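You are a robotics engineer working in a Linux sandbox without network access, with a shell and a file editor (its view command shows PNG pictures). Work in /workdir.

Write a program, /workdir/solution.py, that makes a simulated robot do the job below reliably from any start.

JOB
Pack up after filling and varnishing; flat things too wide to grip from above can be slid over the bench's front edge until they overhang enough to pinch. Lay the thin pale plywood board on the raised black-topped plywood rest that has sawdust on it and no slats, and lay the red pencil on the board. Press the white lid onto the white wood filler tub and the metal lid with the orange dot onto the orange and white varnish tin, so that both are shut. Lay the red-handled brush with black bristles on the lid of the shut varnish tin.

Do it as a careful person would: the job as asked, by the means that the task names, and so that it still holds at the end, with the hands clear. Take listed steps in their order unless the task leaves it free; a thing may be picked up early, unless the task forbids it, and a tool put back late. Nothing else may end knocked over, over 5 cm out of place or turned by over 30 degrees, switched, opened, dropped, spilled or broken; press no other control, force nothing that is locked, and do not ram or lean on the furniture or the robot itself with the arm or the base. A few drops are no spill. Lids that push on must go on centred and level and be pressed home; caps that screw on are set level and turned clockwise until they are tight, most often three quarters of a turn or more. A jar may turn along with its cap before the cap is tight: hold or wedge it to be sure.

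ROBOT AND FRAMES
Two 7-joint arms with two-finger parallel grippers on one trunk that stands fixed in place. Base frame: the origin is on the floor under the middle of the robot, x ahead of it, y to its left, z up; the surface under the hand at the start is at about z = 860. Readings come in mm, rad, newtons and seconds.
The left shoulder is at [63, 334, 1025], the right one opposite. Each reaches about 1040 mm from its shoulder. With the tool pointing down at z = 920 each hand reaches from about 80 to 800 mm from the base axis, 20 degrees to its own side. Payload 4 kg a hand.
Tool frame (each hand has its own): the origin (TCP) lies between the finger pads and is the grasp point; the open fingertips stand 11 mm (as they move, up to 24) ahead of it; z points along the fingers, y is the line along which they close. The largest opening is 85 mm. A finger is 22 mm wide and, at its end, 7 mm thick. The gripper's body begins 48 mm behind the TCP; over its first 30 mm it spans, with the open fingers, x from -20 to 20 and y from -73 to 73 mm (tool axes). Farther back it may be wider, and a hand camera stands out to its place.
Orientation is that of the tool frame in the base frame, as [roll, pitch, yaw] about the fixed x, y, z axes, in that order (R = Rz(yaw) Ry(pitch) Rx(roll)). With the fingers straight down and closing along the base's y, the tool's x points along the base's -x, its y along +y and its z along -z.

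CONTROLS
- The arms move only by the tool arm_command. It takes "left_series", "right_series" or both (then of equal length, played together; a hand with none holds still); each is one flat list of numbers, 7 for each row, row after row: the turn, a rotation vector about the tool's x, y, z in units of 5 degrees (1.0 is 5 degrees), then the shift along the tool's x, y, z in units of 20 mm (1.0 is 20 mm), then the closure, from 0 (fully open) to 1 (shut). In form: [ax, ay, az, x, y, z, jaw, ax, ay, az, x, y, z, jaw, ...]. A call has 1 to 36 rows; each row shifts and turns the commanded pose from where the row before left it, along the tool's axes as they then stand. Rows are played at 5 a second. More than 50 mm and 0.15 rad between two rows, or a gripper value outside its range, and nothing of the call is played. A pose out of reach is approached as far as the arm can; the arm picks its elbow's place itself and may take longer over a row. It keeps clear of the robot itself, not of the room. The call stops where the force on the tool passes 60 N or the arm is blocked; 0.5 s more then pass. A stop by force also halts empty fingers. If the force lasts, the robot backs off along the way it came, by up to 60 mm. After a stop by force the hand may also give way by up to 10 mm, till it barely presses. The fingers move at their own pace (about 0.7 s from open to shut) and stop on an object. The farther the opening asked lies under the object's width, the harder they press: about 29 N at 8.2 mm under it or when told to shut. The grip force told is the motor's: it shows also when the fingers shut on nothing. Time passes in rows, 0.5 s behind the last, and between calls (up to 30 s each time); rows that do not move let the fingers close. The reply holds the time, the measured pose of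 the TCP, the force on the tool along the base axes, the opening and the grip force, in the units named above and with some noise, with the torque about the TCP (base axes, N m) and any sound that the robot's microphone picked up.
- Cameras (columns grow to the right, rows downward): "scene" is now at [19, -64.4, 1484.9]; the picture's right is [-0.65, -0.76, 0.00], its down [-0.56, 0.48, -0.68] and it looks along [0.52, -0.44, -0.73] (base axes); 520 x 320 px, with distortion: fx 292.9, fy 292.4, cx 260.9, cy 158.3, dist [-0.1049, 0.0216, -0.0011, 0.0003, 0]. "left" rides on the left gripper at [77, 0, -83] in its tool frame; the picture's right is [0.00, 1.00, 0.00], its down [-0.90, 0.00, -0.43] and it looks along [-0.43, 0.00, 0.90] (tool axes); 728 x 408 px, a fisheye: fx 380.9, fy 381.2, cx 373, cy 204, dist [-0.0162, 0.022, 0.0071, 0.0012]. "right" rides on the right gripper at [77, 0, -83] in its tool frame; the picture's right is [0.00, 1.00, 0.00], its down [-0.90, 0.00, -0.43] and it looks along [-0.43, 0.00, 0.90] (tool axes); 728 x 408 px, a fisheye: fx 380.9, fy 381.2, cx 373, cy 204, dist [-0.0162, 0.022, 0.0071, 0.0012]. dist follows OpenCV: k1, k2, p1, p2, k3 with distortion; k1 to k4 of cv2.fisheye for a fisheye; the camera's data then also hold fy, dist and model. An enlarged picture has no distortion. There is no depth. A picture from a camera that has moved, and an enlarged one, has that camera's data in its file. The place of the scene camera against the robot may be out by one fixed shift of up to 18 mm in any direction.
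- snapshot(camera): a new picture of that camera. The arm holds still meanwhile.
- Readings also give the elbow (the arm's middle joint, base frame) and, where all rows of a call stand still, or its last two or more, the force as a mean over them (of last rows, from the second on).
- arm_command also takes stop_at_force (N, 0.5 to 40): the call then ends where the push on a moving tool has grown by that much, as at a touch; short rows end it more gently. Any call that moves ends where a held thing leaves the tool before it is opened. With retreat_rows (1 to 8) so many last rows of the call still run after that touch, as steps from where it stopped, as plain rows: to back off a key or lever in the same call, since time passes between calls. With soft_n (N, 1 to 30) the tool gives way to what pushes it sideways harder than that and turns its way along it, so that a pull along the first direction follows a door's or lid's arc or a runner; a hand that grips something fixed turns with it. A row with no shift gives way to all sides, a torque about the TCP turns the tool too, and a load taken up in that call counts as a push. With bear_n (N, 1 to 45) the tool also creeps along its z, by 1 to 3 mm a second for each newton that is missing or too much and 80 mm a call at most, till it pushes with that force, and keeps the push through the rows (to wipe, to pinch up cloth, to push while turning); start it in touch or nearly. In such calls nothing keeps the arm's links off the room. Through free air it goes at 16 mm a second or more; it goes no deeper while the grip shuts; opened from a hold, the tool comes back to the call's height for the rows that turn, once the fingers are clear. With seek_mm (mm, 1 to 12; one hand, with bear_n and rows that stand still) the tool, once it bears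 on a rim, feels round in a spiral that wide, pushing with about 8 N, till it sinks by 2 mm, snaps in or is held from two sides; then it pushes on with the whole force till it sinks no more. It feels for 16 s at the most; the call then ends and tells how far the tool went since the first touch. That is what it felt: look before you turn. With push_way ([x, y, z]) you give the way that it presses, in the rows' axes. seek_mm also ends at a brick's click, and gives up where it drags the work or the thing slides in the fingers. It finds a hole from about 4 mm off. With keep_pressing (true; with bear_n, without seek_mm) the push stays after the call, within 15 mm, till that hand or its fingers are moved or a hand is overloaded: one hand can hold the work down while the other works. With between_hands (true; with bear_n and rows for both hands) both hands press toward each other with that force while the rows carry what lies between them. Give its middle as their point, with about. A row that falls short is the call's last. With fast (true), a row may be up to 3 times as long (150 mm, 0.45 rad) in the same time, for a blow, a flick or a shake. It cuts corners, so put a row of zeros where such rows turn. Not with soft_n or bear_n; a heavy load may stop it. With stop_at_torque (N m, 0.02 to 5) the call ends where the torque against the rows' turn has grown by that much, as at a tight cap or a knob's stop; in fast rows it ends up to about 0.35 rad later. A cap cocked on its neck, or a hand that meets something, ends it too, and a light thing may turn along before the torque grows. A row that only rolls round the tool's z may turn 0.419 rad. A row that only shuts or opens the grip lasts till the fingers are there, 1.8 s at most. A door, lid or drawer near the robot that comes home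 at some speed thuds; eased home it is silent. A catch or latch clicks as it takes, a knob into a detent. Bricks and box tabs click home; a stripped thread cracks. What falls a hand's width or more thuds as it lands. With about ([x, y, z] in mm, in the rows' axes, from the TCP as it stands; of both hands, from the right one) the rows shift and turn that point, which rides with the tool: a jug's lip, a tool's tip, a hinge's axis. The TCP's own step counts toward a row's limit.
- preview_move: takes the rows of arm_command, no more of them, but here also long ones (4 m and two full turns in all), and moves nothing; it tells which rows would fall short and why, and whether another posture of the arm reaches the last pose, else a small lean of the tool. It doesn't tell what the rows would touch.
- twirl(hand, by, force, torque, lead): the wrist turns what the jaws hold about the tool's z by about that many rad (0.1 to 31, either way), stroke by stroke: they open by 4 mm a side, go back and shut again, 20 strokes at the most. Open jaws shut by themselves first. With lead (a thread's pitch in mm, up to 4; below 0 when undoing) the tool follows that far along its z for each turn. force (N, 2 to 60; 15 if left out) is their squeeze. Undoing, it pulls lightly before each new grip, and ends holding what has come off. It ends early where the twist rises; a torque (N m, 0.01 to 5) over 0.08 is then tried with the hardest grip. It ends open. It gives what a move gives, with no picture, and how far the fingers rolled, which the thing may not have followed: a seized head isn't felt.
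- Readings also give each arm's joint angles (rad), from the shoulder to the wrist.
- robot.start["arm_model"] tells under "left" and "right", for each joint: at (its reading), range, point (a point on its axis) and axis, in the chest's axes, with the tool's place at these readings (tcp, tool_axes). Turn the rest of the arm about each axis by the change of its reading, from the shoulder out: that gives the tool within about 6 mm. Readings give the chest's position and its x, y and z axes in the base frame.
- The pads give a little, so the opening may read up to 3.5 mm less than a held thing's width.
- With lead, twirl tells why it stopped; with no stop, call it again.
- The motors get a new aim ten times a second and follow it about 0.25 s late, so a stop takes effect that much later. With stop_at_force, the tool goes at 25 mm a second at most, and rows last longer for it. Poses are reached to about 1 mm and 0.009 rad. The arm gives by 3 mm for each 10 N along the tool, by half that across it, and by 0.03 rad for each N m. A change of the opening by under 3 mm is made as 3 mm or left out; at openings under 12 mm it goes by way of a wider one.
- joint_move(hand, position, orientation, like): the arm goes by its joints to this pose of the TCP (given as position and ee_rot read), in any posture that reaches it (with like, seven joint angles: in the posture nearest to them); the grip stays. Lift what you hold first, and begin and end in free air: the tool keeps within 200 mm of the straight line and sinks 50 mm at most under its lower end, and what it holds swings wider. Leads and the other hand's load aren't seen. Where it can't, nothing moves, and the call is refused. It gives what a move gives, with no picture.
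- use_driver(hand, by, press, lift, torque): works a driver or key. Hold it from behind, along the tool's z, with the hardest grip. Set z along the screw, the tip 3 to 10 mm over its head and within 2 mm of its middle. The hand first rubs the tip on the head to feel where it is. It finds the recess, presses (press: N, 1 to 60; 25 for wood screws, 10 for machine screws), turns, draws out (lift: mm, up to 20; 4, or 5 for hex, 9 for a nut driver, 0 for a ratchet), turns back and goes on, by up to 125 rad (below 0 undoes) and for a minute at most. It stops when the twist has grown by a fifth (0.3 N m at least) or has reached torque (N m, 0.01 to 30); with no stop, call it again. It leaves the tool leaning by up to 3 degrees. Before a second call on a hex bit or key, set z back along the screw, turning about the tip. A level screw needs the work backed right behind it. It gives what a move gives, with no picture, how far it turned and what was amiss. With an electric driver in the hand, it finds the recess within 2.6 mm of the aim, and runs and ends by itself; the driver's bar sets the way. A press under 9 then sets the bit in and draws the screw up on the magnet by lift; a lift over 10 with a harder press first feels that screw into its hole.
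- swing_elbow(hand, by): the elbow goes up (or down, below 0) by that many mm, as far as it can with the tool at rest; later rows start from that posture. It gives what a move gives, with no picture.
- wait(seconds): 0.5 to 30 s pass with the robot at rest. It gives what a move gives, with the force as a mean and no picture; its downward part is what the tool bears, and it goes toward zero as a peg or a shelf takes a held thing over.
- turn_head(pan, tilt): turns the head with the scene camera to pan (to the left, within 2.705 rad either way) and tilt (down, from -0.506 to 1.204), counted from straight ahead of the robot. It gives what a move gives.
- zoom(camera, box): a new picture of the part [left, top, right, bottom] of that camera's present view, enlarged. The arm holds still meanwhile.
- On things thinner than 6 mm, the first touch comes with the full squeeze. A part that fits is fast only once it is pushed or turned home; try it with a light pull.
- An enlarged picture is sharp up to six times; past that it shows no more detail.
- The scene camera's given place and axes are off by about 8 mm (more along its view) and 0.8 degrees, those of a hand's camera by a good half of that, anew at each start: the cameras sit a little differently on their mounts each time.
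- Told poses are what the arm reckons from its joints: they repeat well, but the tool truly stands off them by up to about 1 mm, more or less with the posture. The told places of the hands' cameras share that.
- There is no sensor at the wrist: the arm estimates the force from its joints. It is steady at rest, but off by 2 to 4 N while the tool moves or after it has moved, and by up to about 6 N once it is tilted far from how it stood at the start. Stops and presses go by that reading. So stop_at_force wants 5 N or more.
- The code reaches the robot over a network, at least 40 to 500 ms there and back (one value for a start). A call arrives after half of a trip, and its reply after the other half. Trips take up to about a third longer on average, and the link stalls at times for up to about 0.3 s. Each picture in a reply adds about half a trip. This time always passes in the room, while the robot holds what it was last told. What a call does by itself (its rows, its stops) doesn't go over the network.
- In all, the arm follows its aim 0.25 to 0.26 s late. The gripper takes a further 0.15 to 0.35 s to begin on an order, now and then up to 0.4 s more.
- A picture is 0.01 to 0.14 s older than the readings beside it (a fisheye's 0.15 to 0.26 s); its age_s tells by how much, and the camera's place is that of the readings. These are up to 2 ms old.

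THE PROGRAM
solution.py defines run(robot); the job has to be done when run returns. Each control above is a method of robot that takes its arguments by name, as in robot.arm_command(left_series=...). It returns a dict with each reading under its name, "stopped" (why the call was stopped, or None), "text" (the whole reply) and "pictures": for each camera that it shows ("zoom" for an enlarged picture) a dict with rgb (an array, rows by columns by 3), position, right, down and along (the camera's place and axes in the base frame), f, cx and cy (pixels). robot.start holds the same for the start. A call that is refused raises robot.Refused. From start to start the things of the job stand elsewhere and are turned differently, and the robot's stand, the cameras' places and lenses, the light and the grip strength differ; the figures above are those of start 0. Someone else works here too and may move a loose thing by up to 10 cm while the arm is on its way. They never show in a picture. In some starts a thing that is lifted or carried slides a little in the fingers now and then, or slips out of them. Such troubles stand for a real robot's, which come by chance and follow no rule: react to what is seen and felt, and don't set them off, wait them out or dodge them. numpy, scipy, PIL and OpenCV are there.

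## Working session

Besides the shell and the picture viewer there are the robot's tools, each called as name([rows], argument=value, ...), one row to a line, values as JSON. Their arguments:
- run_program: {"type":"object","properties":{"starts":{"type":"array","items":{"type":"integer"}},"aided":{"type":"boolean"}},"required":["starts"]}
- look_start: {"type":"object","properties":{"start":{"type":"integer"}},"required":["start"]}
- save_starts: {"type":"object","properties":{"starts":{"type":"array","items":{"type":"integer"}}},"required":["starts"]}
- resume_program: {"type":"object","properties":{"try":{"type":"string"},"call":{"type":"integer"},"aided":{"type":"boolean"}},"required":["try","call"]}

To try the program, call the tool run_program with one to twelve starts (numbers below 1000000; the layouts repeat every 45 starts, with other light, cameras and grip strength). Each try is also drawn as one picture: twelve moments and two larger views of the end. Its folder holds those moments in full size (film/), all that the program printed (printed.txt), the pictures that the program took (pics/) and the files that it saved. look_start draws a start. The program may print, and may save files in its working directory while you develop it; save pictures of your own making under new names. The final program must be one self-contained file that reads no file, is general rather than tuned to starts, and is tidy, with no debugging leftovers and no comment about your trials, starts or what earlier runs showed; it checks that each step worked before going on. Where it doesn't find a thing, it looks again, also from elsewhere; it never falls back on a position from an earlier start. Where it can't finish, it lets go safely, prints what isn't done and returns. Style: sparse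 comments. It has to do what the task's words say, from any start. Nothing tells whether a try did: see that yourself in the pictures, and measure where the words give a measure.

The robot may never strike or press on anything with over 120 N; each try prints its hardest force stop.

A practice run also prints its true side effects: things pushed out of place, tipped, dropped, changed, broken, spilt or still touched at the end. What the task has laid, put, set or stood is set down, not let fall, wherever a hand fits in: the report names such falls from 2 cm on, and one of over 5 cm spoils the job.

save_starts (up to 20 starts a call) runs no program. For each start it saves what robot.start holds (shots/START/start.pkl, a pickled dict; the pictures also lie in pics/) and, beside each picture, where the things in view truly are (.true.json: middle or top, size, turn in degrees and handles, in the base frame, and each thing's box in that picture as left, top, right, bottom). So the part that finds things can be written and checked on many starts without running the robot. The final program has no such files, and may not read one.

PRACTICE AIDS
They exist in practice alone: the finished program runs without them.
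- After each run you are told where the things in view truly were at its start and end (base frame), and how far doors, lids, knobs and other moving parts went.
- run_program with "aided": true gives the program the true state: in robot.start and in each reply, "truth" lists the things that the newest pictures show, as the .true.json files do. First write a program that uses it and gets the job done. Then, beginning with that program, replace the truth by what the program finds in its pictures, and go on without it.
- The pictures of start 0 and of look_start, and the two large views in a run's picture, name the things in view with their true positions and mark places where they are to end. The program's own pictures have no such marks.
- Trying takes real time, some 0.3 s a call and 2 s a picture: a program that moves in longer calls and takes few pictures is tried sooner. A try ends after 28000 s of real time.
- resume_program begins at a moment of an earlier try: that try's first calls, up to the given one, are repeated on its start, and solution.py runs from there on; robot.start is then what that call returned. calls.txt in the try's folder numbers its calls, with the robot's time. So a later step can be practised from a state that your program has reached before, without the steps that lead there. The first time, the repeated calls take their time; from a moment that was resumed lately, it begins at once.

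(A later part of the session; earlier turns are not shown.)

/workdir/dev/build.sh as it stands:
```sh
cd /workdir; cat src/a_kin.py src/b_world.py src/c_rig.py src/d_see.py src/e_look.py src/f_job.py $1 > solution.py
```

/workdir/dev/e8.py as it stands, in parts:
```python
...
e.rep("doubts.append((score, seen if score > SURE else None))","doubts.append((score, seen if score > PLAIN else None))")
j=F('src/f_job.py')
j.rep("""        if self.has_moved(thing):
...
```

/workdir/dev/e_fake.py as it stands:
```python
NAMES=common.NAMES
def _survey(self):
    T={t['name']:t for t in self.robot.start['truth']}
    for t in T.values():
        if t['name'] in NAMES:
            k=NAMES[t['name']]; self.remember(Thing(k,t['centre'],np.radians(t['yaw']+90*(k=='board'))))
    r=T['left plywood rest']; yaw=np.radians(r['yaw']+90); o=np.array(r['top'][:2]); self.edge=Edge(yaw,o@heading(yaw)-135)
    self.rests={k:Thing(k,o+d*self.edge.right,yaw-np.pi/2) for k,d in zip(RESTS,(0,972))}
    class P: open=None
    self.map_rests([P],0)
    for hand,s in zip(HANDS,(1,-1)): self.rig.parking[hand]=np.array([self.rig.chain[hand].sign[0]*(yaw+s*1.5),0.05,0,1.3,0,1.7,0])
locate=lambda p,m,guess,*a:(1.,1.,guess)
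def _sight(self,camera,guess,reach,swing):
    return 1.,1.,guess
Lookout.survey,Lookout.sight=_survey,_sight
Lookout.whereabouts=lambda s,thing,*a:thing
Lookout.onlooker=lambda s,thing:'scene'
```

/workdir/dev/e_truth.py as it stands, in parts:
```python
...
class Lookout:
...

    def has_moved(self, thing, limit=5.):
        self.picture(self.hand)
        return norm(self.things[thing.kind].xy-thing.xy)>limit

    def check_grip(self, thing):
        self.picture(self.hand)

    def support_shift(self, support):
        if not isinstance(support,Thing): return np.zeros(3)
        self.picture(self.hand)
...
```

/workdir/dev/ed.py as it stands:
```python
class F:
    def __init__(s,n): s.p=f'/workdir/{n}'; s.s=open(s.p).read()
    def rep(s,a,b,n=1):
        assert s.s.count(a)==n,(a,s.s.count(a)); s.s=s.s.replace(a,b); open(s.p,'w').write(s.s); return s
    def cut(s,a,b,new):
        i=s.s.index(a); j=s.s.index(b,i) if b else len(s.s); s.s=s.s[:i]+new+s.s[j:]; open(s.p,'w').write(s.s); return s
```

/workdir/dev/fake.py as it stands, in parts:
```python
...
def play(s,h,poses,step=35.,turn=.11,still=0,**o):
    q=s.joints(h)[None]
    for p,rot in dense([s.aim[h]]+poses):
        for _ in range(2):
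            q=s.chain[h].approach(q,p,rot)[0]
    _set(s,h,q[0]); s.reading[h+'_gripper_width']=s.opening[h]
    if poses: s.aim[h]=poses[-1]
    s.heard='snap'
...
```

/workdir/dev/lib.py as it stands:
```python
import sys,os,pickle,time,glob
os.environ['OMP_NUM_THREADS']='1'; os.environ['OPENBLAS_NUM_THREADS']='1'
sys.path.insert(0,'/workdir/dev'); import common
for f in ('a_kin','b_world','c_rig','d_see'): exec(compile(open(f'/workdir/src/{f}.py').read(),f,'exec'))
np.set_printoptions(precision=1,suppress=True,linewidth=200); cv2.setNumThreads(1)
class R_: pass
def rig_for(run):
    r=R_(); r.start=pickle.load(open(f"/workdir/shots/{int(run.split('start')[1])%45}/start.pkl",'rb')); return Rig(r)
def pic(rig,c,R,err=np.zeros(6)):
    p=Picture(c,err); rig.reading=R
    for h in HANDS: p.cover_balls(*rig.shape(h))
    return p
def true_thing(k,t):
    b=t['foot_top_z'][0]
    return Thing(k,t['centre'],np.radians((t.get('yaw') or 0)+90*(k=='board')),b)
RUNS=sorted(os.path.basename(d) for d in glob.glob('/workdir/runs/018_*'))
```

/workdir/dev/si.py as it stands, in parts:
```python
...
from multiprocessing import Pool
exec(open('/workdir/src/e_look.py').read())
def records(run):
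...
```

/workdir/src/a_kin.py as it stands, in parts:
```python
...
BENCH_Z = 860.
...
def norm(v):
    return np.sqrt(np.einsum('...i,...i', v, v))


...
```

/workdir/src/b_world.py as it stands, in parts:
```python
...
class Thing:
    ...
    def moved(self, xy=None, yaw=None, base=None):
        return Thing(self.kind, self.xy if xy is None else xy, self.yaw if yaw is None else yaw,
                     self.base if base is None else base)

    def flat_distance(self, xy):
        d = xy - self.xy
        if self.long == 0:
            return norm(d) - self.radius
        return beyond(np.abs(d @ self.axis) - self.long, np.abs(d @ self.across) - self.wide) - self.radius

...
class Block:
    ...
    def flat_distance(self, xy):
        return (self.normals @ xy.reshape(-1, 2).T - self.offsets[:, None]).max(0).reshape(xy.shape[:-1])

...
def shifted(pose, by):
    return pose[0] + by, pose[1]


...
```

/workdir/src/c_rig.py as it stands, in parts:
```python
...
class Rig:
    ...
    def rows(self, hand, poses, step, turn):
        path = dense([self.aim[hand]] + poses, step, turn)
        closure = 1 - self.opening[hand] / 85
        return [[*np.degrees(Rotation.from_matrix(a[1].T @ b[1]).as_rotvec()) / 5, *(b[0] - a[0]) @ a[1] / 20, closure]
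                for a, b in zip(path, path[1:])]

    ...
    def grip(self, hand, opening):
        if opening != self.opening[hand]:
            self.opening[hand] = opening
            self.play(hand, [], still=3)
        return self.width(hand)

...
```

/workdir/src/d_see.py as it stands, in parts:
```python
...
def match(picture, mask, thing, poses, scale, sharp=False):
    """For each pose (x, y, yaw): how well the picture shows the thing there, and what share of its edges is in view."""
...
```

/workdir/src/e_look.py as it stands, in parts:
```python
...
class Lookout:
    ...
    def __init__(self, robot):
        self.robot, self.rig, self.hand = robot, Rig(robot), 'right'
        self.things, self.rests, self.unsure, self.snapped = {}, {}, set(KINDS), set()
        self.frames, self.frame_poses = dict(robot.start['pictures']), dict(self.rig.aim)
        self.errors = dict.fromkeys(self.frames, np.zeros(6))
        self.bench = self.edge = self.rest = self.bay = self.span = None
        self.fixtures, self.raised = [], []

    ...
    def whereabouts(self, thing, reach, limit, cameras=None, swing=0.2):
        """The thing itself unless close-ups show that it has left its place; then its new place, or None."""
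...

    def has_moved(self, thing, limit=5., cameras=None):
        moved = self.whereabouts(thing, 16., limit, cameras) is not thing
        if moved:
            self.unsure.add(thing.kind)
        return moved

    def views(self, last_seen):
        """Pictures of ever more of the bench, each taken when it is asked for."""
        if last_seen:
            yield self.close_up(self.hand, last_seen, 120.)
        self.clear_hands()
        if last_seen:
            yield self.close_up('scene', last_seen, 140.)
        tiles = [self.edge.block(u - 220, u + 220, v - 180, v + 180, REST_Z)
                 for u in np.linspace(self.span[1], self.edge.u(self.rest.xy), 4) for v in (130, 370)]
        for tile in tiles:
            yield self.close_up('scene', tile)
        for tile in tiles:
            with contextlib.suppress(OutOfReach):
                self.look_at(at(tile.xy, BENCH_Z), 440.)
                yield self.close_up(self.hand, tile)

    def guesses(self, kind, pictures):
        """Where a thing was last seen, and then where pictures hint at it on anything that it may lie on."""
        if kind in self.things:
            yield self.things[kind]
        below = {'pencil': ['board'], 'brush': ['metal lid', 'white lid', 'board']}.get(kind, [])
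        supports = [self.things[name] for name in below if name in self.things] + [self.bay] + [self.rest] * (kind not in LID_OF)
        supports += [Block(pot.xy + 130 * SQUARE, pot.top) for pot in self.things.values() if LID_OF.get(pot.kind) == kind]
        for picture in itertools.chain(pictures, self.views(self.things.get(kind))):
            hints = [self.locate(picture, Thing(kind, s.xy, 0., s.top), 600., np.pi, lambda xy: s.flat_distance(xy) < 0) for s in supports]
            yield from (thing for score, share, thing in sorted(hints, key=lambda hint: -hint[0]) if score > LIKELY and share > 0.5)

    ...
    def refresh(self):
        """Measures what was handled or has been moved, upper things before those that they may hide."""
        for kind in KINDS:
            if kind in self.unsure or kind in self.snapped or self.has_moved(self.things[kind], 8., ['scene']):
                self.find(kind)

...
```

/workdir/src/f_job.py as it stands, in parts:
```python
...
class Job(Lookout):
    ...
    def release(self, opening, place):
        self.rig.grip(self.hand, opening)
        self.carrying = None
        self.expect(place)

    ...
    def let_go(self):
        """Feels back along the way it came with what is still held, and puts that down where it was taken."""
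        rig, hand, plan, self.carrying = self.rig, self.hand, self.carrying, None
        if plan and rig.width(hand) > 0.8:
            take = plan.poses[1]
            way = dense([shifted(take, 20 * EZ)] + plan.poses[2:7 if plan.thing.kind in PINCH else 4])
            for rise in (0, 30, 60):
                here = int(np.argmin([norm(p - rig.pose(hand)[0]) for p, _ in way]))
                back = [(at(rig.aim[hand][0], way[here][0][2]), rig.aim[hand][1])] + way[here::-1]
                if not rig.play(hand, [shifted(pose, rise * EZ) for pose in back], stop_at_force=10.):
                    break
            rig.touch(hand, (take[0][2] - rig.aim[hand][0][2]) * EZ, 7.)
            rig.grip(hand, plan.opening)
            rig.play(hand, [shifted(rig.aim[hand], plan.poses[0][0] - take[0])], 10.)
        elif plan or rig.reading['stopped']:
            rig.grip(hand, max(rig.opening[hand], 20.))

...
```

```bash
cd /workdir/dev; python - <<'E'
from ed import F
F('src/e_look.py').rep("""        if kind in self.things:
            yield self.things[kind]
""","""        if kind in self.things:
            yield self.landed(self.things[kind])
""").rep("""    def guesses(self, kind, pictures):
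""","""    def landed(self, thing):
        \"\"\"The thing on whatever is under it, since it may have been seen last in a hand.\"\"\"
        under = [s for s in (self.rest, *self.things.values()) if s is not thing and s.flat_distance(thing.xy) < 0]
        return thing.moved(base=min(thing.base, max([s.top for s in under if s.top < thing.base + 6], default=BENCH_Z)))

    def guesses(self, kind, pictures):
""")
F('src/f_job.py').rep("""            rig.grip(hand, plan.opening)
            rig.play(hand, [shifted(rig.aim[hand], plan.poses[0][0] - take[0])], 10.)
""","""            self.release(plan.opening, plan.thing)
            rig.play(hand, [shifted(rig.aim[hand], plan.poses[0][0] - take[0])], 10.)
""")
E
cd ..; for r in 189 192 208; do grep -B7 -m1 '^! ' runs/028_start$r/out.txt | sed 's/  */ /g; s/score //; s/share //' | cut -c1-140; echo; done; cd dev; python si.py 028 | cut -c1-170 | head -30
```

```text
 218 399s a l [639.9 -68.4 887.4] F [ 0.8 -0.4 0.9] w 6.8 
 TRUE pencil 640 -60 864 -91 6
 219 400s a l [640.4 -68.2 902.7] F [ 0.9 -0.3 0.1] w 6.8 
 TRUE pencil 640 -60 879 -91 7
 220 402s a l [ 631.9 -15.6 1012.6] F [ 0.9 -0.6 -1.7] w 0.0 the held thing left the tool; t 
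 TRUE pencil 629 -29 864 -79 36
!! pick_and_lay Slipped it slipped out of the fingers
! lay_pencil Slipped it slipped out of the fingers

 189 347s a r [ 560.3 -214.1 886.8] F [0.2 1.5 0.4] w 7.5 
 TRUE pencil 567 -215 864 173 1
 190 348s a r [ 558.8 -214.7 902.6] F [ 1.4 1. -1.6] w 7.5 
 TRUE pencil 566 -216 880 173 1
 191 353s a r [ 512.4 5. 1097.1] F [ 1.8 0.3 -1.2] w 0.0 the held thing left the tool; t HEARD thud 
 TRUE pencil 528 -36 864 -171 59
!! pick_and_lay Slipped it slipped out of the fingers
! lay_pencil Slipped it slipped out of the fingers

 TRUE pencil 584 -142 864 -91 18
>>> has_moved <pencil 540.8 -118.3 90 z860>
 SEE 232 left r16 <pencil 524.0 -118.6 97 z860> 0.00 0.46 off 19.9 err [-60. 23.4 0. ]
 SEE 233 scene r16 <pencil 564.3 -121.8 74 z860> 0.00 0.62 off 25.4 err [-19.7 20.2 0. ]
<<< has_moved True cpu0.2
 234 407s a l [ 541.1 -110.7 961.9] F [ 0.1 -2.2 -1.9] w 28.8 
!! pick_and_lay Moved the pencil is no longer where it was seen
! lay_pencil Moved the pencil is no longer where it was seen

find board hand              n43/43 share 0.80 0.88 score 0.42 0.83 err 0.9 4.1 028_194/135 
find board^ hand             n38/38 share 0.90 0.96 score 0.38 0.84 err 1.0 11.2 028_212/226 028_212/230
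find brush hand              n25/25 share 0.89 1.00 score 0.71 0.78 err 2.7 4.9  028_194/67
find brush^ hand             n11/11 share 1.00 1.00 score 0.70 0.77 err 2.6 4.6  028_186/421
find metal lid hand          n37/37 share 1.00 1.00 score 0.81 0.87 err 0.9 2.0  
find metal lid^ hand         n22/22 share 0.52 0.78 score 0.75 0.84 err 1.4 2.1  
find pencil hand             n34/34 share 1.00 1.00 score 0.75 0.87 err 6.2 18.5  028_212/72
find pencil^ hand            n11/11 share 1.00 1.00 score 0.69 0.86 err 4.6 7.4  028_193/198
find tin hand                n23/23 share 1.00 1.00 score 0.82 0.86 err 0.9 1.8  
find tub hand                n23/23 share 1.00 1.00 score 0.58 0.81 err 0.6 1.9  
find white lid hand          n45/45 share 1.00 1.00 score 0.87 0.91 err 0.8 1.9  
find white lid^ hand         n11/11 share 1.00 1.00 score 0.83 0.88 err 0.8 2.5  
m/centre_ metal lid^ hand    n22/22 share 0.88 0.97 score 0.46 0.74 err 1.1 2.7  
m/centre_ white lid^ hand    n22/22 share 0.50 0.95 score 0.45 0.71 err 2.3 5.0  028_208/357
m/drag board hand            n30/30 share 0.56 0.60 score 0.24 0.54 err 1.6 5.7 028_208/121 028_208/121
m/drag board^ hand           n24/24 share 0.52 0.60 score 0.56 0.75 err 1.0 3.6  
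m/drag brush hand            n1/2 share 0.34 0.34 score 0.36 0.36 err 4.3 4.3 028_195/432 
m/drag brush head            n2/2 share 0.32 0.34 score 0.37 0.44 err 2.3 2.4 028_195/436 
m/drag metal lid hand        n28/28 share 0.57 0.67 score 0.59 0.78 err 1.6 3.4  
m/drag white lid hand        n42/42 share 0.57 0.62 score 0.26 0.78 err 1.0 3.0 028_208/307 
m/pick_an brush hand         n24/24 share 0.55 0.68 score 0.44 0.70 err 2.5 5.1 028_195/451 028_209/420
m/pick_an brush head         n1/1 share 0.32 0.32 score 0.36 0.36 err 2.9 2.9 028_189/444 
m/pick_an pencil hand        n28/28 share 0.83 0.92 score 0.47 0.76 err 1.8 3.4  
m/pick_an pencil head 0 hidden
m/pick_an pencil^ hand 0 hidden
m/pick_an pencil^ head 0 hidden
m/press_l metal lid^ hand    n11/11 share 0.35 0.43 score 0.41 0.63 err 2.2 3.4 028_192/429 
m/press_l white lid^ hand    n9/11 share 0.33 0.38 score 0.06 0.36 err 3.1 14.2 028_208/369 028_209/315
m/press_l white lid^ head 4 hidden
m/refresh board head         n12/12 share 0.87 0.88 score 0.59 0.76 err 1.5 3.1  
```

```bash
cd /workdir; python - <<'E'
import glob,re,collections
n=collections.Counter(); rows=[]
for f in sorted(glob.glob('runs/0*_start*/out.txt')):
    cur=None; lean=None
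    for l in open(f):
        m=re.match(r'>+ (pick_and_lay|pinch_and_set) <(\D+) ',l)
        if m: cur=m[2]
        m=re.search(r'begin \(\w+ cost \S+ z\[(.*?)\]',l)
        if m: lean=float(m[1].split()[-1])
        if re.match(r'>+ take_aim',l): n[cur,lean if cur=='pencil' else '']+=1
        if re.match(r'! .*Slipped',l): rows.append((f.split('/')[1],cur,lean))
print(dict(n)); print(rows)
E
sh dev/build.sh dev/z_log.py; python dev/fake.py 7 | tail -1
```

```text
{('board', ''): 41, ('pencil', -1.0): 34, ('white lid', ''): 41, ('metal lid', ''): 40, ('brush', ''): 34, ('pencil', 0.0): 3, ('pencil', -0.9): 7, ('pencil', -0.7): 6}
[('013_start2', 'brush', -0.9), ('018_start17', 'pencil', -0.7), ('018_start17', 'pencil', -0.7), ('018_start37', 'pencil', -1.0), ('018_start37', 'pencil', -1.0), ('023_start124', 'brush', -0.9), ('027_start154', 'metal lid', 0.0), ('028_start189', 'pencil', -1.0), ('028_start192', 'pencil', -0.9), ('028_start212', 'pencil', -0.7)]
7 22s h101 drag:r0.3/17 reac:r1.4/-20e-2 drag:l0.3/0 pick:l0.4/17w8 drag:l0.2/0 reac:r1.1/-30e1 cent:r0.2/90 pres:r0.2/72 drag:r0.2/0 reac:r1.0/-50e1 cent:r0.2/62 pres:r0.2/72 pick:r0.6/17w23
```

```bash
cd /workdir/dev; python - <<'E'
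from ed import F
F('src/e_look.py').cut("    def has_moved(", "    def views(", '''    def has_moved(self, thing, limit=5.):
        """Whether a glimpse misses the thing in its place; where it was twice found again after that, touch has to tell."""
        if sum(norm(thing.middle - place) < 8 for place in self.alarms) > 1 or self.whereabouts(thing, 16., limit) is thing:
            return False
        self.alarms.append(thing.middle)
        self.unsure.add(thing.kind)
        return True

''').rep("""            if kind in self.unsure or kind in self.snapped or self.has_moved(self.things[kind], 8., ['scene']):
""","""            if kind in self.unsure | self.snapped or self.whereabouts(self.things[kind], 16., 8., ['scene']) is not self.things[kind]:
""").rep("self.fixtures, self.raised = [], []","self.fixtures, self.raised, self.alarms = [], [], []")
E
grep -n "has_moved\|whereabouts" fake.py; cd ..; sh dev/build.sh dev/z_log.py; python dev/fake.py 8 | tail -1
```

```text
8 25s h70 drag:r0.3/17 reac:r0.9/-20e1 drag:l0.3/0 pick:l0.3/17w8 drag:l0.1/0 reac:l0.5/0e1 cent:l0.1/90 pres:l0.2/72 drag:r0.2/0 reac:r1.3/-40e2 cent:r0.5/62 pres:r0.2/72 pick:r0.7/32w39
```

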